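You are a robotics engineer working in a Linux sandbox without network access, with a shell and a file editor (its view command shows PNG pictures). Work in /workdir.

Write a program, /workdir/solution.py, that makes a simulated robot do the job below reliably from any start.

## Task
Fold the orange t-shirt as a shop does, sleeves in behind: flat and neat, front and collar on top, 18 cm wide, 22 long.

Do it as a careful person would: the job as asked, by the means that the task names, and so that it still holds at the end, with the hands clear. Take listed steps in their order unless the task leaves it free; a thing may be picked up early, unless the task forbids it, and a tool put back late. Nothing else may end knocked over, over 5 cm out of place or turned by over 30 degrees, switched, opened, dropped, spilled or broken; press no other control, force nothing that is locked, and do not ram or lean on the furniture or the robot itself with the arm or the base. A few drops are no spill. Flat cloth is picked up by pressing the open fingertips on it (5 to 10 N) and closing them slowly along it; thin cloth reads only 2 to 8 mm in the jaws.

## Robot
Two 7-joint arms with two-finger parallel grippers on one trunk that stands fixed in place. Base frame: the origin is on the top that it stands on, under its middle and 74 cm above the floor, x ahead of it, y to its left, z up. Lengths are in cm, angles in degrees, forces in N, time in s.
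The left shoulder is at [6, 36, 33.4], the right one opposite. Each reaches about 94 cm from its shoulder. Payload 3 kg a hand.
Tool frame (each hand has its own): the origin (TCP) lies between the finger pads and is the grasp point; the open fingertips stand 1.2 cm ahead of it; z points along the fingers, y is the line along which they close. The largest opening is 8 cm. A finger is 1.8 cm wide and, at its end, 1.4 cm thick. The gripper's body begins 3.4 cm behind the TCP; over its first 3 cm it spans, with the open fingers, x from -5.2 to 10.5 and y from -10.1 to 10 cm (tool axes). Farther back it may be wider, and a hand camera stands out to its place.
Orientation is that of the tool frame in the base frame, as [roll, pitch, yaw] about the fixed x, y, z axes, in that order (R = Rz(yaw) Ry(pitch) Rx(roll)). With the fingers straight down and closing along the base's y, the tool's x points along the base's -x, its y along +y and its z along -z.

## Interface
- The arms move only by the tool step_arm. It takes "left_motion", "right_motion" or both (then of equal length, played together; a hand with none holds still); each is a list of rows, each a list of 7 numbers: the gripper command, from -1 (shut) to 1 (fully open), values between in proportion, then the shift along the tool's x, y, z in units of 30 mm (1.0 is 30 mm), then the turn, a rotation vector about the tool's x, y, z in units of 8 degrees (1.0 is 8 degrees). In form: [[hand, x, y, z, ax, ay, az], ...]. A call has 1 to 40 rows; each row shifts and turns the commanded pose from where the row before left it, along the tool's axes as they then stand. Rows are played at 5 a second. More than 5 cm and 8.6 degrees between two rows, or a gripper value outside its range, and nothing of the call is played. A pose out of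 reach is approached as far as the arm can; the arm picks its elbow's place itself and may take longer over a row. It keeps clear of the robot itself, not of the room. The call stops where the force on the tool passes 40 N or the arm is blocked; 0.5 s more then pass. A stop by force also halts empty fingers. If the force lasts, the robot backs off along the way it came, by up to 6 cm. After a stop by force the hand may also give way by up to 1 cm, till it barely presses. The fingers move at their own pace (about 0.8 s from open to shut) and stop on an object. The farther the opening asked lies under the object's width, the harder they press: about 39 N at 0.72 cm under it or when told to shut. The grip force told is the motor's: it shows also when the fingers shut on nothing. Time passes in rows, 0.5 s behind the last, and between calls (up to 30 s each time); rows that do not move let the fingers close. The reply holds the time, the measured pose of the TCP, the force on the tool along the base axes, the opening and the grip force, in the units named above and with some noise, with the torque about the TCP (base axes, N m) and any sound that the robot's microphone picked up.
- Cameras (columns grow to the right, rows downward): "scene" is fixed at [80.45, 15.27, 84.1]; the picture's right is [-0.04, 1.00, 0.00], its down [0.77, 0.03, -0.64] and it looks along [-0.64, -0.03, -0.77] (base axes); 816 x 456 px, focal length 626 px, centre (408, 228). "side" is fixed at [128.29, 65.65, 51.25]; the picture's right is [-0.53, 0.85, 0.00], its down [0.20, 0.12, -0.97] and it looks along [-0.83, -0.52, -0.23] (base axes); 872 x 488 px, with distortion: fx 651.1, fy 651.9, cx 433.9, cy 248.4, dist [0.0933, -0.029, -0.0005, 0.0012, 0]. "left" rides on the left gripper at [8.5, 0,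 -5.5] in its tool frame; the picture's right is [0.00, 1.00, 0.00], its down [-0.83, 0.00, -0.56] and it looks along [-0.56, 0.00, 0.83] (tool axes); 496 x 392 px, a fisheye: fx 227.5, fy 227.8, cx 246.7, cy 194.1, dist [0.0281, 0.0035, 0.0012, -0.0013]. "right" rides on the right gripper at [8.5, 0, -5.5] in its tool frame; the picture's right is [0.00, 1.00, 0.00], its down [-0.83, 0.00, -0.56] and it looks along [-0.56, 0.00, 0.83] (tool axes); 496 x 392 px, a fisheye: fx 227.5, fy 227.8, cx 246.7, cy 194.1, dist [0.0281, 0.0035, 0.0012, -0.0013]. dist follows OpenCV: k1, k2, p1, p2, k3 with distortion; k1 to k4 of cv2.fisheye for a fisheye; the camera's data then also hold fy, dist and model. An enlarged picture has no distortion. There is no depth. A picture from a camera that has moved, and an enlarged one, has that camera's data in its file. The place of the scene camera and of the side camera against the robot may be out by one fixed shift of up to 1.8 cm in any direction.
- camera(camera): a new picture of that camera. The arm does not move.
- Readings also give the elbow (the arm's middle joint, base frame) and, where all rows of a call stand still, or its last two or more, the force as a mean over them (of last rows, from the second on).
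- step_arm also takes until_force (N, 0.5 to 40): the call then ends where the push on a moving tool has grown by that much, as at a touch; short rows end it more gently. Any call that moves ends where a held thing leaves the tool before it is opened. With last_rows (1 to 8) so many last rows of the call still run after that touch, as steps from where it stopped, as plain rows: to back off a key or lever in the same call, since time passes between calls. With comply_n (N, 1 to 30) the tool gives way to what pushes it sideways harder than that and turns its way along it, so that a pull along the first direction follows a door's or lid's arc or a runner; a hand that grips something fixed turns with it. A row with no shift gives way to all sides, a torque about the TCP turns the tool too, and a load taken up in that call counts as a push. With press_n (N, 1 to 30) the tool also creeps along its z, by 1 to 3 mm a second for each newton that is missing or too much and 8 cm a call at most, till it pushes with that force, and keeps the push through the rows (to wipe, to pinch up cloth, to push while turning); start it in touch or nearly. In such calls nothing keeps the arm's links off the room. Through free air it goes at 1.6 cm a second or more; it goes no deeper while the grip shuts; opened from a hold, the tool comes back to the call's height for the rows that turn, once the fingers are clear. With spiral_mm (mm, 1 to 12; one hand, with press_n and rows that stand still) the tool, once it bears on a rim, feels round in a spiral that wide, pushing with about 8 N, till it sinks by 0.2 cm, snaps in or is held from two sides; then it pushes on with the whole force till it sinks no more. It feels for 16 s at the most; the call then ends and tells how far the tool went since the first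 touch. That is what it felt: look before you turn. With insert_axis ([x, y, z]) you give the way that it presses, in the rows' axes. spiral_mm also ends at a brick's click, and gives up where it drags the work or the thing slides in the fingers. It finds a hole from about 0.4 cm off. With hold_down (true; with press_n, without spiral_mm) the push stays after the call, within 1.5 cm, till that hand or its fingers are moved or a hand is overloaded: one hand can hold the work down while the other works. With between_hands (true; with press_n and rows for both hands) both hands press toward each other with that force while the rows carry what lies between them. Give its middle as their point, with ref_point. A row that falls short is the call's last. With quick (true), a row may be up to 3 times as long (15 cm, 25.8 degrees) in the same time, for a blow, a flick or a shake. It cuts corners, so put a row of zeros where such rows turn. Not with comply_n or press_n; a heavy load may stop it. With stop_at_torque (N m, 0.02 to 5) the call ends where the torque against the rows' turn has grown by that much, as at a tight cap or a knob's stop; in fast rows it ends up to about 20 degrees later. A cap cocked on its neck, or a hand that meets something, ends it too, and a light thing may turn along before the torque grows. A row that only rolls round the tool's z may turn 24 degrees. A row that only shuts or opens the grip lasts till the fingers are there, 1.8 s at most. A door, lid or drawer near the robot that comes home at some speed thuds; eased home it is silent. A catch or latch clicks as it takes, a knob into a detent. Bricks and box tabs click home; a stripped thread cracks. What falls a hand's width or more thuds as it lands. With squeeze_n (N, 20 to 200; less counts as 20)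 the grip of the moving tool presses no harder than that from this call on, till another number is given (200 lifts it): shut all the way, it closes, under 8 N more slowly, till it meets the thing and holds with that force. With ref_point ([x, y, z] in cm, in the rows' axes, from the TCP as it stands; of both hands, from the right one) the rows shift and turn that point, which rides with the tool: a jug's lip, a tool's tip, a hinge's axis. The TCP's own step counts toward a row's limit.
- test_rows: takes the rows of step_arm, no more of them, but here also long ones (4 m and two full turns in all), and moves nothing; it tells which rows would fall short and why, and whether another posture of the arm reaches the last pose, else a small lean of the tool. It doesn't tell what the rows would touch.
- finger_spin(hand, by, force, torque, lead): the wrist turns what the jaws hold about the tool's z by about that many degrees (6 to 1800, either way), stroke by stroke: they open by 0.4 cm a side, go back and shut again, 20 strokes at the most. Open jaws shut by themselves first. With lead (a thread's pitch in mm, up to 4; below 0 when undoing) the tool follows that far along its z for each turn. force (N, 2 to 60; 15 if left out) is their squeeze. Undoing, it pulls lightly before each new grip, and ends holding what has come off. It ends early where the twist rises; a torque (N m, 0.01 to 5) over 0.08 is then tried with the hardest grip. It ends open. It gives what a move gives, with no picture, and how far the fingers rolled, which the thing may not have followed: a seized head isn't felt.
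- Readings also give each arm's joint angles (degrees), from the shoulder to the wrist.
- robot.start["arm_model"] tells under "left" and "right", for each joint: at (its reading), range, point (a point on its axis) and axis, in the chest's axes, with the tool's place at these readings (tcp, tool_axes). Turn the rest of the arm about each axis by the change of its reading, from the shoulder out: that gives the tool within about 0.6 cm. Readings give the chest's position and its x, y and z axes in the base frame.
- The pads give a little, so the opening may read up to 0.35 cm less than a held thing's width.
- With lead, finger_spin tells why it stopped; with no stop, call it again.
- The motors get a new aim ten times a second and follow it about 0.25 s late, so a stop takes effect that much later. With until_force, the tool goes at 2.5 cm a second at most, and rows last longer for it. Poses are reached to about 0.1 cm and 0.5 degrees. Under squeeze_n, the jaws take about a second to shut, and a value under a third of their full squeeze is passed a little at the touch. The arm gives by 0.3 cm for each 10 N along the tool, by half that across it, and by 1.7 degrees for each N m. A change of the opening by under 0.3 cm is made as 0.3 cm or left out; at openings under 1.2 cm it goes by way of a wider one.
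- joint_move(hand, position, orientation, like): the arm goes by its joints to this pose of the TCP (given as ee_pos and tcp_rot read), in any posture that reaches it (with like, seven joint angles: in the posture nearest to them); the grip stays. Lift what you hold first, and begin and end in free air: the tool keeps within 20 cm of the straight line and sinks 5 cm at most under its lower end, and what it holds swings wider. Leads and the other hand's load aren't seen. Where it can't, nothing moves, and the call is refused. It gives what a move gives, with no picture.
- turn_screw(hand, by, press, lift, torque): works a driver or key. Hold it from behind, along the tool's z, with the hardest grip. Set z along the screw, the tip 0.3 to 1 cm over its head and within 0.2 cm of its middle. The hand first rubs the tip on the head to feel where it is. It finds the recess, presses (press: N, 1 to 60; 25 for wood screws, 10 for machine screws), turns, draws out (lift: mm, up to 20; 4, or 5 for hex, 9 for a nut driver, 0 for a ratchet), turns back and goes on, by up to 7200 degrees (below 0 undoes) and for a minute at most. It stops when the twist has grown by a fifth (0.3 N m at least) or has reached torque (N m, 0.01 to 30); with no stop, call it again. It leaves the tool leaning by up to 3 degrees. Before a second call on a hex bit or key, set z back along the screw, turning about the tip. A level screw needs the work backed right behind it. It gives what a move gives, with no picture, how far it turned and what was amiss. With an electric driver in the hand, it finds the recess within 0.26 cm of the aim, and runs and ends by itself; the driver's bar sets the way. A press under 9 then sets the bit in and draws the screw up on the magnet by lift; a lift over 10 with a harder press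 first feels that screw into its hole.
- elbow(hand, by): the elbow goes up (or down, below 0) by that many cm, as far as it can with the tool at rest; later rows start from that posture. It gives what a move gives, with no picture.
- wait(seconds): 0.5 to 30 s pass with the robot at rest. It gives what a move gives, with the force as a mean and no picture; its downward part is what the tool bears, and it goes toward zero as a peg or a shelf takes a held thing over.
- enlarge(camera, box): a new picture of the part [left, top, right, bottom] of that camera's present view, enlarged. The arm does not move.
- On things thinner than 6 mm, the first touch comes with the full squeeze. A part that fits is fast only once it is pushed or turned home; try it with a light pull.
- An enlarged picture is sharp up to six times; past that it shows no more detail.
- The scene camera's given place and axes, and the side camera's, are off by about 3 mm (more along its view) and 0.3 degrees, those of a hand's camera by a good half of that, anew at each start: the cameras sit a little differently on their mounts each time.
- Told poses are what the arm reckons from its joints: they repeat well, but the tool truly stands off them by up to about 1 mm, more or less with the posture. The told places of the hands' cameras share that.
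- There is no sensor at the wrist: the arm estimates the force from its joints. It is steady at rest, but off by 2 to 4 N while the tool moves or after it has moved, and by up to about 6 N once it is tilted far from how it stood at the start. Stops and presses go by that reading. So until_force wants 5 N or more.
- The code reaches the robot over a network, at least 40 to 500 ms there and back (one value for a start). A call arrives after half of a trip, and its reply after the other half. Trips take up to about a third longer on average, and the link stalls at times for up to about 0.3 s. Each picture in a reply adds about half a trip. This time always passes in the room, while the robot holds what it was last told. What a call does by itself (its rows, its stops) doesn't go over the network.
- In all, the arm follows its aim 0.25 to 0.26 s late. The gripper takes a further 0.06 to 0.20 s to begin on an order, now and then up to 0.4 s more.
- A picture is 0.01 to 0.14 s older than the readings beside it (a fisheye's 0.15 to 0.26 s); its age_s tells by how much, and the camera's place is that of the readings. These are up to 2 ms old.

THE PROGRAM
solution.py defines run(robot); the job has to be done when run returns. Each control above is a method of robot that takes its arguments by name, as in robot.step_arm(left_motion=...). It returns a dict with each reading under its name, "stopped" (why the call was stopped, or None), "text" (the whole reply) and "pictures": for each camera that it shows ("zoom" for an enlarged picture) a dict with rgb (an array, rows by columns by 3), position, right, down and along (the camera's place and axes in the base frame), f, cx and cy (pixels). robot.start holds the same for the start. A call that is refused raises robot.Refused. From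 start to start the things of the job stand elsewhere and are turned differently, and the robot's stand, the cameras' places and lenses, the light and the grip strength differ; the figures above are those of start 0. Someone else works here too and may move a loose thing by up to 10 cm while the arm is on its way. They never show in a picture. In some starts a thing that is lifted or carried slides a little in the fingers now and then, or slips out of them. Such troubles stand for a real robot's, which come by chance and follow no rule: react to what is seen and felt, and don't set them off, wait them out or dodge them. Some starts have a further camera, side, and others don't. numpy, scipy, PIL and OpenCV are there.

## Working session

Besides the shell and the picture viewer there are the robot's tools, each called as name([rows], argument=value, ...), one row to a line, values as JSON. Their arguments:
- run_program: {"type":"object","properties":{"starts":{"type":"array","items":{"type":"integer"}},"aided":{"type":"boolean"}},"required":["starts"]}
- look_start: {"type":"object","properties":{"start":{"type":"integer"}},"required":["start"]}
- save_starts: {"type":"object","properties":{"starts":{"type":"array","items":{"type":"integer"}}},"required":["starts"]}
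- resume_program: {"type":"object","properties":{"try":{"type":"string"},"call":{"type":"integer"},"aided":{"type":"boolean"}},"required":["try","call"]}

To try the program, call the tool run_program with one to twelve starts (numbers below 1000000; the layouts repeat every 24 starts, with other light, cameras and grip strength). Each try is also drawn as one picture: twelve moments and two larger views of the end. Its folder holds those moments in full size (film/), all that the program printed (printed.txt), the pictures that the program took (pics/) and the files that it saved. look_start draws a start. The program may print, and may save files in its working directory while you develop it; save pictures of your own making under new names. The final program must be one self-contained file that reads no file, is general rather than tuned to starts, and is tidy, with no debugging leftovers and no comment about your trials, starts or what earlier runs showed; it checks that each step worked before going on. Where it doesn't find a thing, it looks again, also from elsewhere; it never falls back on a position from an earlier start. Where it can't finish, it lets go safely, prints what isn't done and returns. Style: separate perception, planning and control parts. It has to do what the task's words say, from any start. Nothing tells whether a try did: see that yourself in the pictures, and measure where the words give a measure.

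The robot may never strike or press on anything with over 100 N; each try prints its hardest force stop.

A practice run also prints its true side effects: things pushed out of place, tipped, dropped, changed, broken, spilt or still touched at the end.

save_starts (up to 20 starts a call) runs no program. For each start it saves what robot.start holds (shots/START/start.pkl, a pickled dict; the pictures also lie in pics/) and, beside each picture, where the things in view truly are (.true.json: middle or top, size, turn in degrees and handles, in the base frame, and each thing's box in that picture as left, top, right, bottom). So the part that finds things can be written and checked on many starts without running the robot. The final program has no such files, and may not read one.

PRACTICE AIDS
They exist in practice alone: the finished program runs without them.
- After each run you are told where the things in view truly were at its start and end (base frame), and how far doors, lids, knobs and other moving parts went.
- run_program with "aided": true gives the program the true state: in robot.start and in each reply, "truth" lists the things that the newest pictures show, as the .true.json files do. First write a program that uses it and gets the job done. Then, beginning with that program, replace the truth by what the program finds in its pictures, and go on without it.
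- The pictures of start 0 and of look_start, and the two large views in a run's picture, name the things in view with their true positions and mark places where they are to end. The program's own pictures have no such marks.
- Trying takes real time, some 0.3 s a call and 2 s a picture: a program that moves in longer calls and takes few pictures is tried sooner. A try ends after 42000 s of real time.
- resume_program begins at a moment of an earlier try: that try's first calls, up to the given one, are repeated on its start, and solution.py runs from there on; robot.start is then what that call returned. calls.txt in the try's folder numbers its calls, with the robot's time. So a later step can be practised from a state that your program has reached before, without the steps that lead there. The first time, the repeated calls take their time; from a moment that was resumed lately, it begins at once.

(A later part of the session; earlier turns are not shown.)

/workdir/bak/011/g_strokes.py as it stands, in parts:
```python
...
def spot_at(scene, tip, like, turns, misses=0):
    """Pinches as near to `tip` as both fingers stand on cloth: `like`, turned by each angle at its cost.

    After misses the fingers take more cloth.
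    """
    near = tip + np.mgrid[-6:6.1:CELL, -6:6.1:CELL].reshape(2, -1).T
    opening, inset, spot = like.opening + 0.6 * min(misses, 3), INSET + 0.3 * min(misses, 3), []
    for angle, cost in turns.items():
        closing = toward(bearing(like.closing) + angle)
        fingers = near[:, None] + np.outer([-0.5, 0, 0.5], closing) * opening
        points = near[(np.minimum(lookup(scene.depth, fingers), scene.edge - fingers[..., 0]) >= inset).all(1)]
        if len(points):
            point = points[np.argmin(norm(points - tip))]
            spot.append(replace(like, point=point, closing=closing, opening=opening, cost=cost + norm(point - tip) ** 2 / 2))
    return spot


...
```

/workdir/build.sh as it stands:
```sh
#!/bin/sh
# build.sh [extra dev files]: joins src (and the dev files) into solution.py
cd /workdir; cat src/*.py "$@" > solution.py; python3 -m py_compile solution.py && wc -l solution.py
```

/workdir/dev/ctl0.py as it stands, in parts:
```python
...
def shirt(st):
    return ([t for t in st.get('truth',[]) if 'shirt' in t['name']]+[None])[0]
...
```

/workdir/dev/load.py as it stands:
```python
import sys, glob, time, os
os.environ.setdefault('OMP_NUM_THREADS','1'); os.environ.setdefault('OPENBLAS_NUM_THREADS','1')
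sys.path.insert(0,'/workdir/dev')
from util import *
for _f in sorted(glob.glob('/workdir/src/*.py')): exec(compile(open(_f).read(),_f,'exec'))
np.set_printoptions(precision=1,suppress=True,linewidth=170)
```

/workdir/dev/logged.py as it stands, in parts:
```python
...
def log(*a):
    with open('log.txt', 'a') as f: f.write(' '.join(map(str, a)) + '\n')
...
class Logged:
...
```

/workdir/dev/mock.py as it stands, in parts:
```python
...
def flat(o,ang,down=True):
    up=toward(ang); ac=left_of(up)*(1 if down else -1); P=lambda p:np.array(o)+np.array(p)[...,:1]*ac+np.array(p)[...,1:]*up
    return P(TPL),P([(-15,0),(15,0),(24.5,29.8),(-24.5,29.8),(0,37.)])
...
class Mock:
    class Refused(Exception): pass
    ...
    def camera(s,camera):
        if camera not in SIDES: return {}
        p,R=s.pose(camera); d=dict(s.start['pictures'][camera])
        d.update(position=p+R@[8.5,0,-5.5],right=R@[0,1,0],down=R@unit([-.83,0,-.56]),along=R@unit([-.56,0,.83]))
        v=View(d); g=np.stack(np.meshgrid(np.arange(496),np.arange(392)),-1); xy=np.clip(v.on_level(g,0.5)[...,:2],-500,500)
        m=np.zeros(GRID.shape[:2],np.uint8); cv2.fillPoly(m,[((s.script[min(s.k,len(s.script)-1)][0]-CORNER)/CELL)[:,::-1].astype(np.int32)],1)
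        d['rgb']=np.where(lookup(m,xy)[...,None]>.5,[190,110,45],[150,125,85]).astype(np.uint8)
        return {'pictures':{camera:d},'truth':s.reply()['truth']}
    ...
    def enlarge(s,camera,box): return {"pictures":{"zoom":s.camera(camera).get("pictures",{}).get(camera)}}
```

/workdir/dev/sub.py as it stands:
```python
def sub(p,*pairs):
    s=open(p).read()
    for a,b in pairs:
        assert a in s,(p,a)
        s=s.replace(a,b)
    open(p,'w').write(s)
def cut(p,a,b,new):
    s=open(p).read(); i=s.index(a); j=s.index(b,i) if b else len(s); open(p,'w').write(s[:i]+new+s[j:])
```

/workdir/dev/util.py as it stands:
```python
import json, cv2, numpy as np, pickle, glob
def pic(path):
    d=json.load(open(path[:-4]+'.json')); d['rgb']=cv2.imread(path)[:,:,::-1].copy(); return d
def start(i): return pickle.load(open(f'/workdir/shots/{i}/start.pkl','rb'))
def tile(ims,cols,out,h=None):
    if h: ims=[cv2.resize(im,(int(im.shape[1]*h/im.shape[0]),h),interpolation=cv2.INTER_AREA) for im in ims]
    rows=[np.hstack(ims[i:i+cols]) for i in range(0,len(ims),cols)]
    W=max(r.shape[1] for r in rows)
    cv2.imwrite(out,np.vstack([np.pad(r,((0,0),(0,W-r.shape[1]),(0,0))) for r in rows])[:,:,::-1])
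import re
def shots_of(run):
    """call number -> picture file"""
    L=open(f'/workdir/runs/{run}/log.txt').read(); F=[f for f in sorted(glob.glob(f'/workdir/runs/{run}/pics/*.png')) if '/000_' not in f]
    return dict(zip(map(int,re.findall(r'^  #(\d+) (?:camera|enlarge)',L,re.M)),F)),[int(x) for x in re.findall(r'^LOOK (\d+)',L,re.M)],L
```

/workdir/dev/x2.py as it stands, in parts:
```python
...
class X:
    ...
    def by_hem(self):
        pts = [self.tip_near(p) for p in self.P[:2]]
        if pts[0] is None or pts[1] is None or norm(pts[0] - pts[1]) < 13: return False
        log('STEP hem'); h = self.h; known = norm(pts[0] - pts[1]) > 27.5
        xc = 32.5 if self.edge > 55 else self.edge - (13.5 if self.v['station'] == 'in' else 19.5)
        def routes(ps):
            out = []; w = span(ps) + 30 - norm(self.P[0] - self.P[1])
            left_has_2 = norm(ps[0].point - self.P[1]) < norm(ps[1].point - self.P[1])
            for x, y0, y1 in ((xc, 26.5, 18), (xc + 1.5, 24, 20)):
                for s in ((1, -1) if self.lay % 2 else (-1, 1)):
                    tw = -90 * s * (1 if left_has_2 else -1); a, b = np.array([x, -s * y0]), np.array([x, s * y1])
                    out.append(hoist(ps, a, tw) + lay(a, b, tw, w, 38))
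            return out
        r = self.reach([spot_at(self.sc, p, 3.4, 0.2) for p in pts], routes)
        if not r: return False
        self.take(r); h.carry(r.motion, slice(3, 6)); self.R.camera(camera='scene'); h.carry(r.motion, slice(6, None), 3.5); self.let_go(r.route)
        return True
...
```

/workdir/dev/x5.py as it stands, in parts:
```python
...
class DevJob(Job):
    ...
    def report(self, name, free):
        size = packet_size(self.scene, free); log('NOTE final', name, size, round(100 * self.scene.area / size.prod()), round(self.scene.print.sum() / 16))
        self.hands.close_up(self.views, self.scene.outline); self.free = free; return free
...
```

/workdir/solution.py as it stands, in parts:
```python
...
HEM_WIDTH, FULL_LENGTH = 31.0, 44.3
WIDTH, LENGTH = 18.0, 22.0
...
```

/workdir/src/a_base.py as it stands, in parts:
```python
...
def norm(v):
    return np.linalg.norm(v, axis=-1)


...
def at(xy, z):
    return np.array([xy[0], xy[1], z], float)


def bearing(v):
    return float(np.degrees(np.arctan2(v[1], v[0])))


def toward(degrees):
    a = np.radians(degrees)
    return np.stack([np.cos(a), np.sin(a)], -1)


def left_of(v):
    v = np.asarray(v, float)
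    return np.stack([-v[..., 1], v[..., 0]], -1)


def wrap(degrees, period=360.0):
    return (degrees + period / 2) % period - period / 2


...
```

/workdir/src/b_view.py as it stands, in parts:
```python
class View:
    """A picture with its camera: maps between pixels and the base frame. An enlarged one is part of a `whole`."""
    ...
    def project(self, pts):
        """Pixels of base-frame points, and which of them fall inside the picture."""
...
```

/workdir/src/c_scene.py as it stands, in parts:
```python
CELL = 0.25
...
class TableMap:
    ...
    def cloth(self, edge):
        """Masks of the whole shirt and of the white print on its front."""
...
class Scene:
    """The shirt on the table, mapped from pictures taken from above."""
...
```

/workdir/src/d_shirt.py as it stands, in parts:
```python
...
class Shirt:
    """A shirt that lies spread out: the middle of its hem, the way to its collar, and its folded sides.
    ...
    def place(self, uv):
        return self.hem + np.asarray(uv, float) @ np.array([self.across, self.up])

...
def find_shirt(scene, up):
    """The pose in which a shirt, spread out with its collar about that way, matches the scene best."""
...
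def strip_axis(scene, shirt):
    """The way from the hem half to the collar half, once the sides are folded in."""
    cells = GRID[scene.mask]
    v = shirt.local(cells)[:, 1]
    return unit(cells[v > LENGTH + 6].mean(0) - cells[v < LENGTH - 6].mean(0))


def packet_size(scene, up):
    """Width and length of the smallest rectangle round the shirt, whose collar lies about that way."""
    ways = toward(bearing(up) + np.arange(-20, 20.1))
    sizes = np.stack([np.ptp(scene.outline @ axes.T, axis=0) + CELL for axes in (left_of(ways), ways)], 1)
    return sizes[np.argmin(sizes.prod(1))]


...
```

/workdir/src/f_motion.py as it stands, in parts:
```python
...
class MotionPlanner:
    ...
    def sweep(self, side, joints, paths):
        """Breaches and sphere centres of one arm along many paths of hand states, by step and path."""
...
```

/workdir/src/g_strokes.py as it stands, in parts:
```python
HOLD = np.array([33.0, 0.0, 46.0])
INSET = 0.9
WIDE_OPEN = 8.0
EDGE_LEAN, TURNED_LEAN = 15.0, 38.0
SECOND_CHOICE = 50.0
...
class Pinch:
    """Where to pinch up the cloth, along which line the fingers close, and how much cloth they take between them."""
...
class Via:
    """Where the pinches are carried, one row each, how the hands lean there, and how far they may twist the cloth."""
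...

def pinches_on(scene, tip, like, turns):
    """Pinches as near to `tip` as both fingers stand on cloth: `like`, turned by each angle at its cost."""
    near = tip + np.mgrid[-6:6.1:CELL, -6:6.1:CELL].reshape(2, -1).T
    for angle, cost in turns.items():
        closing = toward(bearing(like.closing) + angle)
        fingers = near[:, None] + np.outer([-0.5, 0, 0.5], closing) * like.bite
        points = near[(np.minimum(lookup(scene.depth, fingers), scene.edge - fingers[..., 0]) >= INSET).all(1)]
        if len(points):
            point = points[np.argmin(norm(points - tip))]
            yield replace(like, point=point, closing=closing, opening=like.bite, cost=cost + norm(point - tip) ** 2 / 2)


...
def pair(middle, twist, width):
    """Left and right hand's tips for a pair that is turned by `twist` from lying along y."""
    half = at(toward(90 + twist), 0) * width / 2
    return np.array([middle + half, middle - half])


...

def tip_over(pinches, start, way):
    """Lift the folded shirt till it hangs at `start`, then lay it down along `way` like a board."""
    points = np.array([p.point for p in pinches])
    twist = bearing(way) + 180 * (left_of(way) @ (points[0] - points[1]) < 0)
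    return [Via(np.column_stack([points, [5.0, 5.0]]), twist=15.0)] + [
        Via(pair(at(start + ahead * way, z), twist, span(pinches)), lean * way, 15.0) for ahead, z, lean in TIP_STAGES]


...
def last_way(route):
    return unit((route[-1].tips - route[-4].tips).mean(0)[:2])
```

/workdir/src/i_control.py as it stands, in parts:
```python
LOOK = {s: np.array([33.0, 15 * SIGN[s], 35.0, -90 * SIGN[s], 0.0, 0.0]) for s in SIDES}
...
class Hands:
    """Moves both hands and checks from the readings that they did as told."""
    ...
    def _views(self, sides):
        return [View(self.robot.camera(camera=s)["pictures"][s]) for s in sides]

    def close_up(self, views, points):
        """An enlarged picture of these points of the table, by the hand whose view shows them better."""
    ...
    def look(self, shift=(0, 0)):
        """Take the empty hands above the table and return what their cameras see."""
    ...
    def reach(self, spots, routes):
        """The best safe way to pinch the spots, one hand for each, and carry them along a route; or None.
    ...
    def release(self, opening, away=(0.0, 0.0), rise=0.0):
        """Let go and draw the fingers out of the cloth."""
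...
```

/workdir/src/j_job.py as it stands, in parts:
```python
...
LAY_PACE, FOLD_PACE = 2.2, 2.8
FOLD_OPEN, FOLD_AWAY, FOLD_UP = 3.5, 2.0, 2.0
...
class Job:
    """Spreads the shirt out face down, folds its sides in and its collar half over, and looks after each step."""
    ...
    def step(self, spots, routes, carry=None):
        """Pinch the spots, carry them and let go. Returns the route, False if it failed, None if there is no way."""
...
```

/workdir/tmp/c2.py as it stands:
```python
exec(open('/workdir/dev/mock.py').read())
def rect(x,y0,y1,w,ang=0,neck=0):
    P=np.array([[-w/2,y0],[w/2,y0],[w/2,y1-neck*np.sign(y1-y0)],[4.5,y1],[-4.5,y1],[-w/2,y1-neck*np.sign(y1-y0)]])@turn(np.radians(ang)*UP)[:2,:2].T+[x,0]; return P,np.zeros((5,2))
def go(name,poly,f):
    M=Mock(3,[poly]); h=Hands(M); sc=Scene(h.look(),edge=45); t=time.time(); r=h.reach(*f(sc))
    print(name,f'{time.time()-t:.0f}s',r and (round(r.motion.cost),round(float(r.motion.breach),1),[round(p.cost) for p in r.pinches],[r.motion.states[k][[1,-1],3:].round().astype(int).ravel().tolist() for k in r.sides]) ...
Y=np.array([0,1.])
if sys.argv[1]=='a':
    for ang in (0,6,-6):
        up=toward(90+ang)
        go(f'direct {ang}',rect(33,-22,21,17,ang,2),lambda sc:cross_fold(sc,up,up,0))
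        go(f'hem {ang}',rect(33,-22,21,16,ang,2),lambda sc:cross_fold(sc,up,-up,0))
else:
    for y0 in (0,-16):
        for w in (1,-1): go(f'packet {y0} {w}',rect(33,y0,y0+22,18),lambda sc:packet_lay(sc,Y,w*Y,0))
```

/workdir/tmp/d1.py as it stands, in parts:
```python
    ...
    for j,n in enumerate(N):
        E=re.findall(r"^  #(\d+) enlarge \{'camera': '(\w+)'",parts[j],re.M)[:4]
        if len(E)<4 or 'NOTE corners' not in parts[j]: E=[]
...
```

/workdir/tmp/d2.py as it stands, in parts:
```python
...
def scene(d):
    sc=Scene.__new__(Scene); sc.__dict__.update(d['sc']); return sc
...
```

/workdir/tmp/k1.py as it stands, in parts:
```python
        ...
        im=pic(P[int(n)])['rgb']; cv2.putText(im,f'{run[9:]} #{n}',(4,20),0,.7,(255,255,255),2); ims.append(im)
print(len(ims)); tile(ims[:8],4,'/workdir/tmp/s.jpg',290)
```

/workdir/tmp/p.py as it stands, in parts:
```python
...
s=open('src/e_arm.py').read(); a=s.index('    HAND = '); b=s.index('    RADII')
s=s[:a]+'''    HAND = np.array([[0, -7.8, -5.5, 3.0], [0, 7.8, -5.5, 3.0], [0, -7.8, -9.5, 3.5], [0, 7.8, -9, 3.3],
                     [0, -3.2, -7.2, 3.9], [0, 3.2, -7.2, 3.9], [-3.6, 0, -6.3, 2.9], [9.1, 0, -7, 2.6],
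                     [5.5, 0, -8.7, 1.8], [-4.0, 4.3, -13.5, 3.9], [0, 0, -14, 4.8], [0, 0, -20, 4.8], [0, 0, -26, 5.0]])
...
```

```bash
cd /workdir && python3 - <<'E'
import sys; sys.path.insert(0,'dev')
from sub import *
sub('src/g_strokes.py',('''def pinches_on(scene, tip, like, turns):
    """Pinches as near to `tip` as both fingers stand on cloth: `like`, turned by each angle at its cost."""
    near = tip + np.mgrid[-6:6.1:CELL, -6:6.1:CELL].reshape(2, -1).T
''','''def pinches_on(scene, tip, like, turns, offsets=AROUND, inset=INSET):
    """Pinches as near to `tip` as both fingers stand on cloth: `like`, turned by each angle at its cost."""
    near = tip + offsets
'''),(">= INSET).all(1)",">= inset).all(1)"),("INSET = 0.9\n","INSET = 0.9\nAROUND = np.mgrid[-6:6.1:CELL, -6:6.1:CELL].reshape(2, -1).T\n"),
('def tip_over(','''def sweep(pinches, end, way, stages, width):
    """Lift the cloth and take it through stages, each a distance along `way` from `end`, a height and a lean."""
    points = np.array([p.point for p in pinches])
    twist = bearing(way) + 180 * (left_of(way) @ (points[0] - points[1]) < 0)
    return [Via(np.column_stack([points, [4.0, 4.0]]), twist=15.0)] + [
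        Via(pair(at(end + ahead * way, z), twist, width), lean * way, 15.0) for ahead, z, lean in stages]


def tip_over('''))
open('src/h_steps.py','a').write('''

RIDGE_BITE, MIDDLE_BITE = 3.6, 4.5
BEND = 0.8
SIDE_STAGES = (-3, 24, 0), (0, 36, 0), (-1.6, 31.5, 0), (-13.6, 23, 0), (-24.6, 16.5, 0), (-19.6, 16.5, 0), (-10.6, 7, 0), (-6, 3, 5), (0, 2.2, 15)
SQUARELY = {0: 0, 20: 8, -20: 8, 40: 32, -40: 32}


def crease_spot(scene, start, way, like, inset):
    """Pinches across a crease that runs from `start` along `way`, where it first meets the cloth."""
    found = pinches_on(scene, start, like, SQUARELY, np.outer(np.arange(0, 16, CELL), way), inset)
    return [replace(pinch, cost=pinch.cost - norm(pinch.point - start) ** 2 / 2) for pinch in found]


def sides_under(scene, shirt, misses):
    """Spots and routes that hang the shirt by its outer crease and lay it down on its two sides."""
    like = Pinch(shirt.across, RIDGE_BITE + 0.5 * misses, 0.2)
    spots = [crease_spot(scene, shirt.place([WIDTH / 2 + BEND, v]), way, like, 1.3)
             for v, way in ((-2, shirt.up), (FULL_LENGTH + 2, -shirt.up))]

    def routes(pinches):
        width = norm(pinches[0].point - pinches[1].point) + 1.0
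        return [sweep(pinches, np.array([min(scene.edge - 4.5, 44), 0]), toward(0), SIDE_STAGES, width)]

    return spots, routes


def hem_under(scene, up, misses):
    """Spots and routes that hang the strip by its middle and lay its collar half down on its hem half."""
    v = (scene.outline - scene.centre) @ up
    middle, hang = scene.centre + (v.max() - LENGTH - BEND) * up, np.ptp(v) - LENGTH - BEND
    like = Pinch(up, MIDDLE_BITE + 0.5 * misses, 0.5)
    spots = [crease_spot(scene, middle - 15 * way, way, like, 1.8) for way in (left_of(up), -left_of(up))]
    stages = (-hang / 2, hang / 2 + 2, 0), (-hang, hang + 1.5, 0), (-hang / 2 - 1, hang / 2 + 1, 0), (-5, 5, 10), (-1, 3.2, 25)
    return spots, lambda pinches: [sweep(pinches, (pinches[0].point + pinches[1].point) / 2, -up, stages,
                                         norm(pinches[0].point - pinches[1].point))]
''')
E
cat > tmp/u1.py <<'E'
exec(open('/workdir/dev/load.py').read()); exec(open('/workdir/dev/mock.py').read())
def show(r): return r and (round(r.motion.cost),round(float(r.motion.breach),2),[(p.point,round(p.cost)) for p in r.pinches],[r.motion.states[s][[1,-1],3:].ravel().round() for s in r.sides])
for run,k,k2 in (('013_start49',2,4),('013_start70',2,4),('013_start55',4,6),('013_start52',2,4)):
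    P,N,L=shots_of(run); edge=float(re.findall(r'edge (\S+) star',L)[-1]); sh=eval(re.findall(r'^NOTE laid (Shirt\(.*?misfit=\S+\))',L,re.M)[-1],{'array':np.array,'np':np,'Shirt':Shirt})
    h=Hands(Mock(start(int(run[9:])))); h._views=lambda s:[]; h.look()
    sc=Scene([View(pic(P[N[k]-2+j])) for j in (0,1)],.5,edge); t=time.time(); print(run,show(h.reach(*sides_under(sc,sh,0))),round(time.time()-t))
    sc=Scene([View(pic(P[N[k2]-2+j])) for j in (0,1)],.5,edge); t=time.time(); print('   ',show(h.reach(*hem_under(sc,sh.up,0))),round(time.time()-t))
E
head -8 dev/mock.py | cut -c1-160; python3 tmp/u1.py 2>&1 | sed 's/array//g' | tr -s ' ' | cut -c1-220
```

```text
exec(open('/workdir/dev/load.py').read())
HALF=[tuple(p) for p in HALF_SHIRT[1:]]
TPL=np.array(HALF+[(-u,v) for u,v in HALF[::-1]],float)
def flat(o,ang,down=True):
    up=toward(ang); ac=left_of(up)*(1 if down else -1); P=lambda p:np.array(o)+np.array(p)[...,:1]*ac+np.array(p)[...,1:]*up
    return P(TPL),P([(-15,0),(15,0),(24.5,29.8),(-24.5,29.8),(0,37.)])
def heap(c):
    a=np.arange(0,360,30); return c+toward(a)*np.array([9,12,8,9,9,8,11,8,9,13,8,9])[:,None], c+np.array([[2,6],[-7,3],[-9,0],[9,5],[-2,-10.]])
Traceback (most recent call last):
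 File "/workdir/tmp/u1.py", line 5, in <module>
 h=Hands(Mock(start(int(run[9:])))); h._views=lambda s:[]; h.look()
 ~~~~^^^^^^^^^^^^^^^^^^^^^
TypeError: Mock.__init__() missing 1 required positional argument: 'script'
```

```bash
cd /workdir && grep -n "def __init__" -A3 dev/mock.py | cut -c1-200; grep -n "Mock(" tmp/c2.py | cut -c1-200
```

```text
20:    def __init__(s,i,script):
21-        s.start=start(i); s.script=script; s.k=0; s.t=0
22-        s.arms={k:Arm(k,s.start['arm_model'][k],np.array(s.start['chest position'])) for k in SIDES}
23-        s.q={k:np.radians([s.start[k+'_joint angles']]) for k in SIDES}; s.w={k:8 for k in SIDES}; s.held=0; s.stretch=3
5:    M=Mock(3,[poly]); h=Hands(M); sc=Scene(h.look(),edge=45); t=time.time(); r=h.reach(*f(sc))
```

```bash
cd /workdir && sed -i 's/Mock(start(int(run\[9:\])))/Mock(int(run[9:]),[])/' tmp/u1.py; python3 tmp/u1.py 2>&1 | sed 's/array//g' | tr -s ' ' | cut -c1-220
```

```text
Traceback (most recent call last):
 File "/workdir/tmp/u1.py", line 5, in <module>
 h=Hands(Mock(int(run[9:]),[])); h._views=lambda s:[]; h.look()
 ~~~~~~^^
 File "/workdir/src/i_control.py", line 115, in look
 self._play(motion.states if motion.breach < 1.5 else raised)
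 ~~~~~~~~~~^^^^^^^^^^^^^^^^^^^^^^^^^^^^^^^^^^^^^^^^^^^^^^^^^^
 File "/workdir/src/i_control.py", line 77, in _play
 stopped = self._step(dict(zip(states, np.swapaxes(part, 0, 1))))
 File "/workdir/src/i_control.py", line 52, in _step
 reply = self.robot.step_arm(**motions, **options)
 File "<string>", line 50, in step_arm
 File "<string>", line 31, in reply
IndexError: list index out of range
```

```bash
cd /workdir && sed -i 's/Mock(int(run\[9:\]),\[\])/Mock(int(run[9:]),[flat((26,20),-90)])/' tmp/u1.py; python3 tmp/u1.py 2>&1 | sed 's/array//g' | tr -s ' ' | cut -c1-220
```

```text
013_start49 (13, 0.33, [(([40.4, 24.1]), 0), (([ 44.1, -12. ]), 0)], [([-85., -1., 15., -90., 16., -1.]), ([96., -0., 3., 90., 16., 1.])]) 10
 (42, 0.52, [(([39.2, 6.4]), 0), (([27.2, 5.2]), 8)], [([-174., 22., 2., -171., 11., 29.]), ([165., -20., 6., 153., -11., 11.])]) 6
013_start70 (7, 0.12, [(([42.1, 18.3]), 0), (([ 36., -12.]), 0)], [([-101., 2., 10., -90., 15., -0.]), ([79., 1., 6., 90., 15., 0.])]) 2
 (27, 0.38, [(([37.7, 6.4]), 0), (([24.9, 8.9]), 0)], [([-190., 24., -4., -188., 21., 19.]), ([-10., -7., 1., -10., -2., 21.])]) 5
013_start55 (11, 0.15, [(([41. , 22.6]), 0), (([ 41. , -13.7]), 0)], [([-90., 0., 10., -90., 16., -1.]), ([90., 0., 5., 90., 16., 1.])]) 5
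 (36, 0.41, [(([24.9, 5.3]), 8), (([37.2, 5.3]), 0)], [([-159., -24., -9., -151., 12., 7.]), ([180., 23., -0., 175., 39., -18.])]) 5
013_start52 (16, 0.26, [(([33. , 10.5]), 0), (([ 36.3, -22.5]), 0)], [([-84., 1., -6., -90., 16., -1.]), ([ 97., 2., -15., 90., 16., 1.])]) 7
 (19, 0.36, [(([25.6, -7.7]), 8), (([38.1, -6.5]), 8)], [([-14., -5., 1., -13., -6., -19.]), ([165., 24., -6., 165., 18., -34.])]) 7
```

```bash
cd /workdir && ls runs/013_start49/pics | head -8 | tr '\n' ' '; cat > dev/x6.py <<'E'

def run(robot):
    global print
    print = lambda *a: log('TROUBLE', *a); globals().update(EXP); log('VARIANT', EXP)
    R = Logged(robot, 2500)
    def snap():
        for c in ('scene', 'side'):
            try:
                if c not in CAMS: CAMS[c] = View(R.camera(camera=c)['pictures'][c])
                px = CAMS[c].project(np.array([[x, y, z] for x in (18, 46) for y in (-22, 30) for z in (0, 22)]))[0]
                R.enlarge(camera=c, box=np.clip([px.min(0), px.max(0)], 0, CAMS[c].rgb.shape[1::-1]).astype(int).ravel().tolist())
            except robot.Refused: pass
    CAMS = {}
    def look(level=0.5):
        job.look(level); sc = job.scene; R.enlarge(camera='left', box=[106, 0, 386, 280]); log('LOOK', R.n, 'area', sc.area, 'edge', sc.edge, 'star', sc.print.sum() / 16)
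    def carry(cuts):
        def go(reach):
            for a, b in zip(cuts, cuts[1:]): job.hands.carry(reach.motion, slice(a, b), pace=FOLD_PACE); snap()
            job.hands.release(FOLD_OPEN, FOLD_AWAY * last_way(reach.route), FOLD_UP); return reach.route
        return go
    def report(name, up):
        size = packet_size(job.scene, up); log('NOTE final', name, size, round(100 * job.scene.area / size.prod()), R.truth and R.truth['top_z']); job.hands.close_up(job.views, job.scene.outline); snap()
    try:
        if 'arm_model' not in robot.start: R.start = {**robot.start, 'arm_model': MODEL}
        job = Job(R); job.hands.states = {s: np.r_[st[:3], LOOK[s][3] + wrap(st[3] - LOOK[s][3]), st[4:]] for s, st in job.hands.states.items()}
        look(); shirt = min((find_shirt(job.scene, toward(a)) for a in (90, -90)), key=lambda s: s.misfit) if UPWAY is None else Shirt(job.scene.centre - 22 * toward(UPWAY), toward(UPWAY)); log('NOTE laid', shirt)
        if 1 in OPS:
            for _ in range(2):
                log('STEP sides'); r = job.step(*sides_under(job.scene, shirt, job.misses), carry(CUTS1)); look(1.0)
                if r: break
            report('strip', shirt.up)
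        if 2 in OPS and packet_size(job.scene, shirt.up)[0] < 25:
            up = strip_axis(job.scene, Shirt(job.scene.centre - 22 * shirt.up, shirt.up))
            for _ in range(2):
                log('STEP hem'); r = job.step(*hem_under(job.scene, up, job.misses), carry(CUTS2)); look(1.2)
                if r: break
            report('packet', up)
    except Guard: log('GUARD')
    except Exception: log(traceback.format_exc())
E
python3 - <<'E'
import pickle,json,numpy as np
m=pickle.load(open('/workdir/shots/49/start.pkl','rb'))['arm_model']
open('/workdir/dev/model49.py','w').write('\nMODEL = '+json.dumps(m,default=lambda a:np.asarray(a).tolist())+'\n')
E
cat > dev/exp.py <<'E'

EXP = dict(OPS=(1, 2), UPWAY=None, CUTS1=(3, 6, 9, 12, 99), CUTS2=(3, 6, 99), FOLD_PACE=2.4)
E
./build.sh dev/logged.py dev/model49.py dev/exp.py dev/x6.py
```

```text
000_left.json 000_left.png 000_right.json 000_right.png 000_scene.json 000_scene.png 000_side.json 000_side.png 1581 solution.py
```

resume_program(try="013_start49", call=49, aided=true)

```text
start 49: the program crashed; ended at 107 s after 0 calls; force stops 1, the hardest at 53 N; side effects: none; picture: runs/016_start49/film.png
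truly, at the start (base frame, cm): orange t-shirt middle [22.6, -6.6, 2.8], its own corners (two of the hem, then the upper outer ends) [[19.9, -12.6, 0.2], [29.0, -11.0, 0.2], [32.1, -8.3, 0.1], [13.8, -9.9, 0.1]], the middle of its top edge [25.9, 3.0, 0.2], 20% lying open; small screen middle [33.5, -61.0, 11.3], turned -90.0 degrees
truly, at the end (base frame, cm): orange t-shirt middle [32.6, 3.3, 0.5], its own corners (two of the hem, then the upper outer ends) [[14.7, 23.2, 0.6], [44.8, 26.6, 1.9], [44.4, -7.6, 2.5], [11.8, -9.5, 0.1]], the middle of its top edge [35.6, -16.1, 0.7], 89% lying open
frozen runpy>", line 203, in _run_module_as_main
  File "<frozen runpy>", line 88, in _run_code
          ~~~~~~~~~~~~~~^^^^^^^^^^^^^^^
  File "<frozen runpy>", line 294, in run_path
  File "<frozen runpy>", line 98, in _run_module_code
  File "<frozen runpy>", line 88, in _run_code
  File "solution.py", line 1540, in <module>
    MODEL = {"left": {"at": [22.91, 2.63, 3.74, 122.88, -0.23, 54.55, 26.76], "range": [[-164.0, 164.0], [-99.0, 99.0], [-164.0, 164.0], [6.0, 174.0], [-164.0, 164.0], [-33.0, 179.0], [-209.0, 119.0]], "point": [[6.0, 36.0, 0.0], [6.0, 36.0, 0.0], [7.34, 35.43, 31.57], [14.7, 31.74, 31.19], [46.9, 15.52, 15.61], [46.9, 15.52, 15.61], [54.75, 11.57, 4.9]], "axis": [[0.0, 0.0, -1.0], [0.3893, 0.9211, 0.0], [-0.0423, 0.0179, -0.9989], [0.4486, 0.8938, -0.003], [-0.7268, 0.3667, 0.5808], [0.4506, 0.8927, 0.0002], [0.0007, -0.0006, 1.0]], "slides": [false, false, false, false, false, false, false], "tcp": [54.74, 11.57, -5.1], "tool_axes": [[-1.0, 0.0004, 0.0008], [0.0004, 1.0, 0.0006], [-0.0007, 0.0006, -1.0]]}, "right": {"at": [-0.89, -32.79, 0.31, 149.93, 0.2, 62.85, -0.79], "range": [[-164.0, 164.0], [-99.0, 99.0], [-164.0, 164.0], [6.0, 174.0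], [-164.0, 164.0], [-33.0, 179.0], [-209.0, 119.0]], "point": [[6.0, -36.0, 0.0], [6.0, -36.0, 0.0], [-11.11, -35.73, 26.57], [-4.18, -35.8, 31.04], [33.76, -36.25, 20.86], [33.76, -36.25, 20.86], [42.56, -36.35, 10.17]], "axis": [[0.0, 0.0, 1.0], [0.0155, 0.9999, 0.0], [-0.5416, 0.0084, 0.8406], [0.011, 0.9999, -0.0029], [0.8899, -0.0111, -0.4561], [0.0126, 0.9999, 0.0002], [0.0004, 0.0002, -1.0]], "slides": [false, false, false, false, false, false, false], "tcp": [42.56, -36.35, 0.17], "tool_axes": [[-1.0, -0.0011, -0.0003], [-0.0011, 1.0, 0.0002], [0.0004, 0.0002, -1.0]]}}
                                                                                                                                                                                                                                                                                                                                                                                                                                                                                                                                                                       ^^^^^
NameError: name 'false' is not defined. Did you mean: 'False'?
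```

```bash
cd /workdir; sed -i 's/false/False/g' dev/model49.py && python3 - <<'E'
import sys; sys.path.insert(0,'dev')
from sub import *
sub('dev/x6.py',("if 'arm_model' not in robot.start: R.start = {**robot.start, 'arm_model': MODEL}","R.start = {'arm_model': MODEL, **robot.start, **R.wait(seconds=0.5)}"))
E
./build.sh dev/logged.py dev/model49.py dev/exp.py dev/x6.py; cat > tmp/u2.py <<'E'
exec(open('/workdir/dev/mock.py').read())
os.chdir('/workdir/tmp'); open('log.txt','w'); exec(open('/workdir/solution.py').read())
F=flat((30,24),-90); strip=(np.array([[26,22],[44,22],[44,-20],[26,-20.]]),F[1]); pk=(np.array([[26,2],[44,2],[44,-20],[26,-20.]]),F[1])
M=Mock(49,[F,strip,pk,pk]); cam=M.camera
def camera(camera):
    if camera in ('scene','side'): raise M.Refused()
    return cam(camera=camera)
M.camera=camera; M.wait=lambda seconds:{}
run(M)
E
python3 tmp/u2.py; grep -v '^  \|^TRUTH' tmp/log.txt | cut -c1-150
```

```text
1581 solution.py
VARIANT {'OPS': (1, 2), 'UPWAY': None, 'CUTS1': (3, 6, 9, 12, 99), 'CUTS2': (3, 6, 99), 'FOLD_PACE': 2.4}
LOOK 5 area 1491.6875 edge 60.0 star 0.0
NOTE laid Shirt(hem=array([29.9, 23.9]), up=array([ 0., -1.]), folded=frozenset(), misfit=np.float64(0.19449507705968033))
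STEP sides
LOOK 23 area 734.9375 edge 60.0 star 0.0
Traceback (most recent call last):
KeyError: 'top_z'
```

```bash
cd /workdir && sed -i "s/R.truth\['top_z'\]/R.truth.get('top_z')/" dev/x6.py && ./build.sh dev/logged.py dev/model49.py dev/exp.py dev/x6.py && python3 tmp/u2.py; grep -v '^  \|^TRUTH' tmp/log.txt | cut -c1-100 | tail -4
```

```text
1581 solution.py
NOTE final strip [18.  41.3] 99 None
STEP hem
LOOK 40 area 373.0625 edge 60.0 star 0.0
NOTE final packet [18.  21.2] 98 None
```

resume_program(try="013_start49", call=49, aided=true)

```text
start 49: the program ran to its end; ended at 188 s after 55 calls; force stops 0; side effects: none; picture: runs/017_start49/film.png
truly, at the start (base frame, cm): orange t-shirt middle [22.6, -6.6, 2.8], its own corners (two of the hem, then the upper outer ends) [[19.9, -12.6, 0.2], [29.0, -11.0, 0.2], [32.1, -8.3, 0.1], [13.8, -9.9, 0.1]], the middle of its top edge [25.9, 3.0, 0.2], 20% lying open; small screen middle [33.5, -61.0, 11.3], turned -90.0 degrees
truly, at the end (base frame, cm): orange t-shirt middle [36.8, -7.9, 1.3], its own corners (two of the hem, then the upper outer ends) [[33.3, -16.5, 0.3], [46.4, -10.7, 0.2], [40.2, -16.3, 0.3], [41.8, -11.8, 0.8]], the middle of its top edge [34.9, -20.8, 0.2], 33% lying open
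```

```bash
cd /workdir; cat > dev/exsheet.py <<'E'
exec(open('/workdir/dev/load.py').read())
# exsheet.py run kinds cols height : the enlarged pictures of these cameras, in order
P,N,L=shots_of(sys.argv[1]); ims=[]
for n,c in re.findall(r"^  #(\d+) enlarge \{'camera': '(\w+)'",L,re.M):
    if c in sys.argv[2].split(',') and int(n) not in N:
        im=pic(P[int(n)])['rgb'].astype(float); im=np.clip(im*235/np.percentile(im[...,0],97),0,255).astype(np.uint8); cv2.putText(im,n,(4,30),0,1,(255,255,255),2); ims.append(im)
tile(ims,int(sys.argv[3]),'/workdir/tmp/s.jpg',int(sys.argv[4]))
E
python3 dev/story.py '017_*' | cut -c1-200; python3 dev/exsheet.py 017_start49 scene,left,right 4 270
```

```text
== 017_start49  {'OPS': 1, 2, 'UPWAY': None, 'CUTS1': 3, 6, 9, 12, 99, 'CUTS2': 3, 6, 99, 'FOLD_PACE': 2.4} ->0.7
 #4 T6 sides l0.39 r0.31 !final strip [18.4 41.5] 92 2.9
 #34 T368 hem l0.34 r0.7 !final packet [22.5 23.2] 86 4.2 T 919
```

View /workdir/tmp/s.jpg

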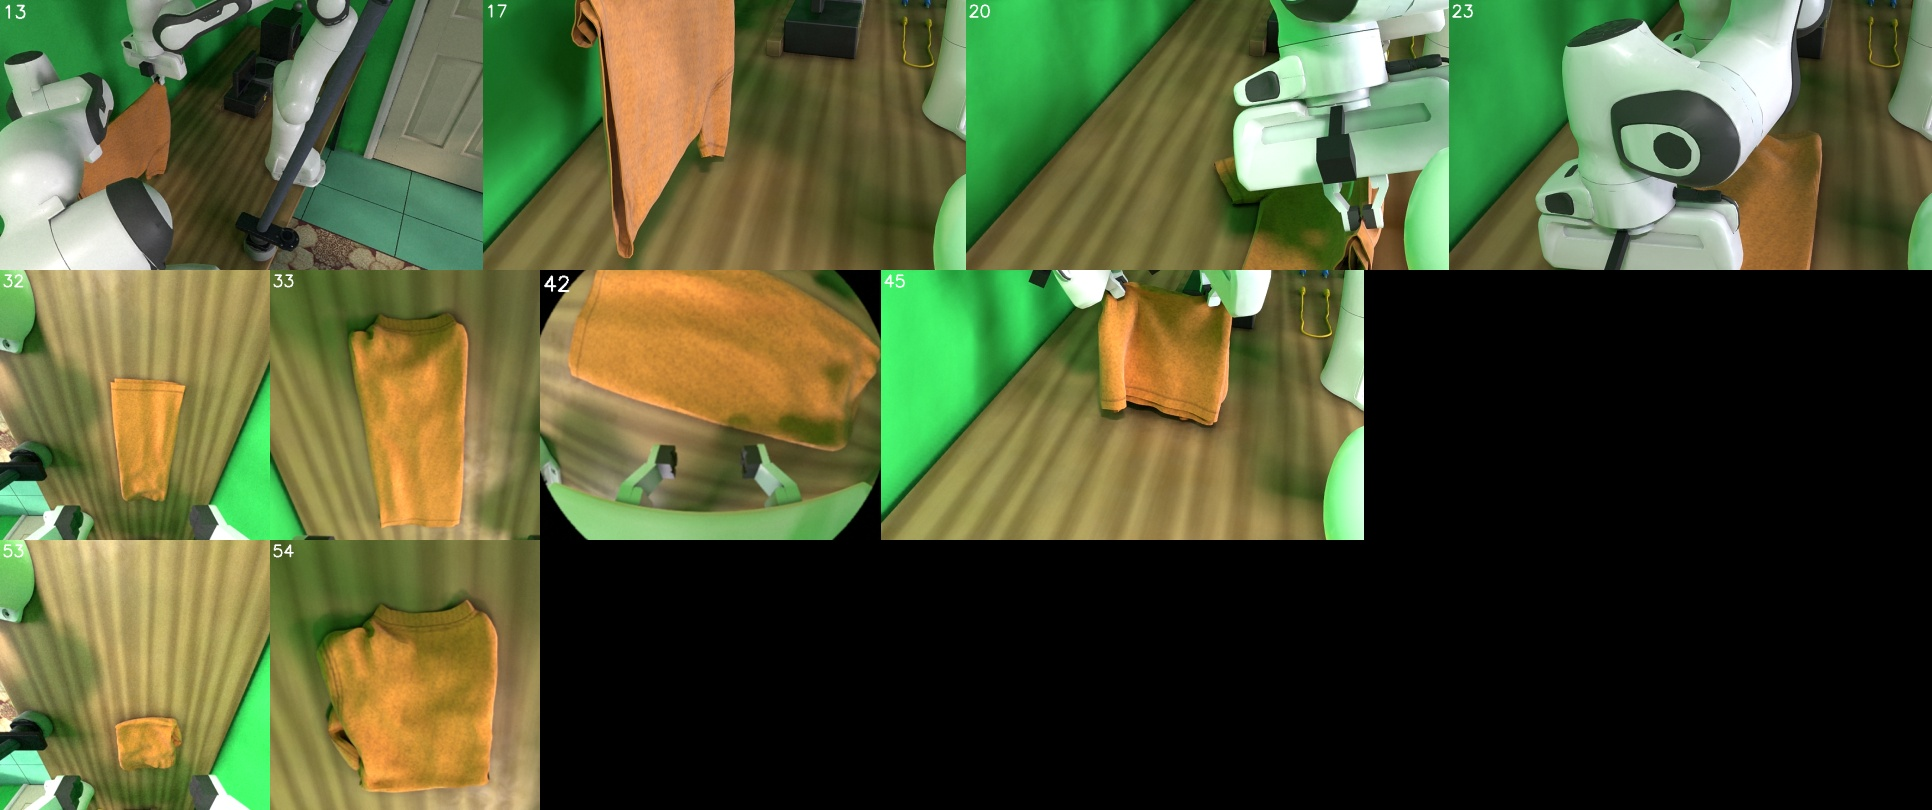

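```bash
cd /workdir
mkdir -p bak/017 && cp src/*.py bak/017/; grep '^reach' runs/017_start49/log.txt | sed 's/array//g' | tr -s ' ' | cut -c1-330; python3 - <<'E'
import sys; sys.path.insert(0,'/workdir/dev')
from util import *
P,N,L=shots_of('017_start49'); print(re.findall(r"^  #(\d+) (?:enlarge|camera) \{'camera': '(s\w+)'",L,re.M), len(P), len(glob.glob('/workdir/runs/017_start49/pics/*.png')))
E
ls runs/017_start49/pics | grep png | tr '\n' ' '; grep TRUTH runs/017_start49/log.txt | sed 's/.*top_z//' | cut -c1-160
```

```text
[('12', 'scene'), ('13', 'scene'), ('14', 'side'), ('15', 'side'), ('17', 'scene'), ('18', 'side'), ('20', 'scene'), ('21', 'side'), ('23', 'scene'), ('24', 'side'), ('33', 'scene'), ('34', 'side'), ('42', 'scene'), ('43', 'side'), ('45', 'scene'), ('46', 'side'), ('54', 'scene'), ('55', 'side')] 33 34
063_zoom.png 065_left.png 066_right.png 067_zoom.png 070_left.png 071_right.png 077_scene.png 078_zoom.png 079_side.png 080_zoom.png 082_zoom.png 083_zoom.png 086_zoom.png 087_zoom.png 089_zoom.png 090_zoom.png 096_left.png 097_right.png 098_zoom.png 099_zoom.png 100_zoom.png 101_zoom.png 104_left.png 105_right.png 111_zoom.png 112_zoom.png 114_zoom.png 115_zoom.png 120_left.png 121_right.png 122_zoom.png 123_zoom.png 124_zoom.png 125_zoom.png ": 2.9, "own_corners": [[14.7, 23.2, 0.6], [44.8, 26.6, 1.9], [44.4, -7.6, 2.5], [11.8, -9.5, 0.1]], "lies_open": 0.89, "neck": [35.6, -16.1, 0.7]}
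": 2.9, "own_corners": [[14.7, 23.2, 0.6], [44.8, 26.6, 1.9], [44.4, -7.6, 2.5], [11.8, -9.5, 0.1]], "lies_open": 0.89, "neck": [35.6, -16.1, 0.7]}
": 2.9, "own_corners": [[34.6, 21.2, 0.2], [41.7, 20.2, 0.2], [34.2, -14.2, 0.7], [43.4, -11.6, 0.3]], "lies_open": 0.53, "neck": [35.0, -21.2, 0.2]}
": 2.9, "own_corners": [[34.6, 21.2, 0.2], [41.7, 20.2, 0.2], [34.2, -14.2, 0.7], [43.4, -11.6, 0.3]], "lies_open": 0.53, "neck": [35.0, -21.2, 0.2]}
": 4.2, "own_corners": [[33.3, -16.5, 0.3], [46.4, -10.7, 0.2], [40.2, -16.3, 0.3], [41.8, -11.8, 0.8]], "lies_open": 0.33, "neck": [34.9, -20.8, 0.2]}
```

```bash
cd /workdir && python3 - <<'E'
import sys; sys.path.insert(0,'dev')
from sub import *
sub('dev/util.py',("    return dict(zip(","    if F and int(F[0].split('/')[-1][:3])>20: F=F[1:]\n    return dict(zip("))
from util import *
d='/workdir/runs/017_start49/pics/'
tile([pic(d+n+'_zoom.png')['rgb'] for n in '099 111 112 115 123 125'.split()],3,'/workdir/tmp/s.jpg',330)
E
awk '/^STEP hem/{f=1} f&&/^      /{print $1,$2,$3,$4,$8}' runs/017_start49/log.txt | paste - - | head -9
```

```text
l p=[46.43, 2.27, 8.84] w=4.47	r p=[27.13, 0.73, 9.14] w=4.5
l p=[42.42, 1.99, 1.99] w=4.47	r p=[30.51, 1.91, 2.05] w=4.5
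l p=[42.43, 2.0, 1.84] w=4.45	r p=[30.47, 1.89, 1.85] w=4.5
l p=[42.4, 1.95, 2.39] w=0.34	r p=[30.49, 1.9, 2.45] w=0.7
l p=[43.88, -16.57, 21.4] w=0.34	r p=[30.66, -16.84, 21.45] w=0.44
l p=[42.96, 1.61, 4.23] w=0.34	r p=[29.85, 1.28, 4.27] w=0.44
l p=[43.05, 1.53, 4.24] w=3.54	r p=[29.67, 1.32, 4.23] w=3.54
l p=[43.75, 5.24, 12.73] w=3.54	r p=[28.54, 5.32, 12.51] w=3.54
l p=[32.99, 14.99, 36.14] w=7.98	r p=[33.03, -14.93, 36.18] w=7.98
```

View /workdir/tmp/s.jpg

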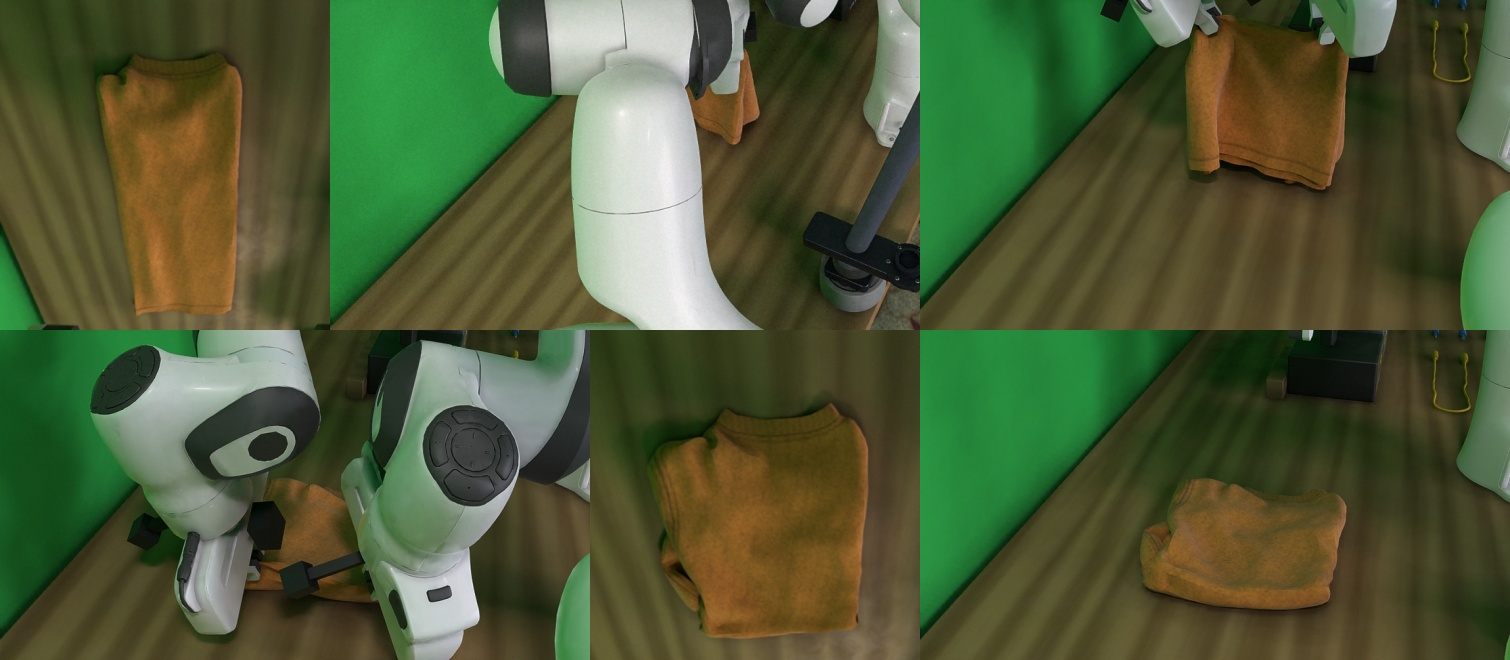

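```bash
cd /workdir && cat > dev/edges.py <<'E'
exec(open('/workdir/dev/load.py').read())
P,N,L=shots_of(sys.argv[1]); edge=float(re.findall(r'edge (\S+) star',L)[-1])
for n in N[int(sys.argv[2]):]:
    sc=Scene([View(pic(P[n-2+j])) for j in (0,1)],0.9,edge); x,y=sc.outline.T; ys=np.linspace(y.min()+4,y.max()-2,6)
    print(n,f'y {y.min():.1f} {y.max():.1f} in',np.array([x[abs(y-a)<.6].min() for a in ys]),'out',np.array([x[abs(y-a)<.6].max() for a in ys]))
E
python3 dev/edges.py 017_start49 0; grep 'NOTE laid' runs/017_start49/log.txt | cut -c1-80; awk '/^STEP sides/{f=1} f&&/^      /{print $1,$2,$3,$4,$7,$8}' runs/017_start49/log.txt | paste - - | head -10;  awk '/^STEP hem/{f=1} f&&/^      /{print $1,$4,$7,$8}' runs/017_start49/log.txt | paste - - | head -4
```

```text
4 y -16.7 26.5 in [19.6 12.6 17.8 17.  16.8 30. ] out [47.4 50.3 48.5 47.5 46.5 45.6]
31 y -20.7 20.8 in [28.  28.  27.5 27.3 27.  27.3] out [45.3 45.  44.7 44.8 44.8 45.2]
52 y -21.2 3.2 in [27.2 27.  27.  26.8 26.8 27.5] out [47.8 47.7 46.7 48.4 47.6 45.9]
NOTE laid Shirt(hem=array([30.1, 27.6]), up=array([ 0.1, -1. ]), folded=frozense
l p=[40.23, 25.47, 9.57] 1.3] w=3.61	r p=[44.89, -11.2, 9.67] 0.7] w=3.61
l p=[40.49, 23.3, 1.6] 1.1] w=3.61	r p=[44.95, -11.65, 1.59] 5.6] w=3.61
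l p=[40.5, 23.29, 1.55] 6.2] w=3.61	r p=[44.96, -11.65, 1.56] 8.3] w=3.61
l p=[40.44, 23.26, 2.18] 1.5] w=0.39	r p=[44.9, -11.69, 2.22] 1.2] w=0.31
l p=[43.98, 18.2, 37.18] -0.8] w=0.36	r p=[43.95, -18.28, 37.15] 1.3] w=0.31
l p=[19.72, 17.77, 17.48] 2.5] w=0.36	r p=[19.72, -17.93, 17.52] 0.3] w=0.31
l p=[38.14, 18.15, 4.16] 2.3] w=0.36	r p=[38.15, -18.39, 4.09] 3.3] w=0.31
l p=[44.31, 18.24, 3.39] -0.5] w=0.36	r p=[44.34, -18.35, 3.29] 1.1] w=0.31
l p=[44.32, 18.22, 3.4] -0.9] w=3.46	r p=[44.29, -18.36, 3.27] 1.2] w=3.51
l p=[47.35, 18.16, 12.26] 1.5] w=3.46	r p=[47.36, -18.3, 12.12] 1.7] w=3.51
l 8.84] 1.6] w=4.47	r 9.14] 2.3] w=4.5
l 1.99] 3.9] w=4.47	r 2.05] 2.4] w=4.5
l 1.84] 10.6] w=4.45	r 1.85] 10.1] w=4.5
l 2.39] 2.7] w=0.34	r 2.45] 2.2] w=0.7
```

```bash
cd /workdir && python3 - <<'E'
import sys; sys.path.insert(0,'dev')
from sub import *
sub('src/h_steps.py',("RIDGE_BITE, MIDDLE_BITE = 3.6, 4.5\nBEND = 0.8","RIDGE_BITE, MIDDLE_BITE, MIDDLE_INSET = 3.6, 5.5, 1.5\nBULGE = 0.8"),("WIDTH / 2 + BEND","WIDTH / 2 - BULGE"),("- LENGTH - BEND","- LENGTH + BULGE"),("like, 1.8)","like, MIDDLE_INSET)"))
E
cat > dev/exp.py <<'E'

EXP = dict(OPS=(1, 2), UPWAY=None, CUTS1=(3, 99), CUTS2=(3, 6, 99), FOLD_PACE=2.4)
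E
./build.sh dev/logged.py dev/model49.py dev/exp.py dev/x6.py && python3 tmp/u2.py; grep -v '^  \|^TRUTH' tmp/log.txt | cut -c1-100 | tail -1
```

```text
1581 solution.py
NOTE final packet [18.  21.3] 98 None
```

resume_program(try="013_start49", call=49, aided=true)

```text
start 49: the program ran to its end; ended at 186 s after 48 calls; force stops 0; side effects: none; picture: runs/018_start49/film.png
truly, at the start (base frame, cm): orange t-shirt middle [22.6, -6.6, 2.8], its own corners (two of the hem, then the upper outer ends) [[19.9, -12.6, 0.2], [29.0, -11.0, 0.2], [32.1, -8.3, 0.1], [13.8, -9.9, 0.1]], the middle of its top edge [25.9, 3.0, 0.2], 20% lying open; small screen middle [33.5, -61.0, 11.3], turned -90.0 degrees
truly, at the end (base frame, cm): orange t-shirt middle [36.4, -7.2, 1.9], its own corners (two of the hem, then the upper outer ends) [[26.3, -14.2, 0.6], [42.0, -15.1, 0.6], [36.1, -13.9, 0.7], [34.9, -11.2, 0.5]], the middle of its top edge [36.8, -18.3, 0.2], 28% lying open
```

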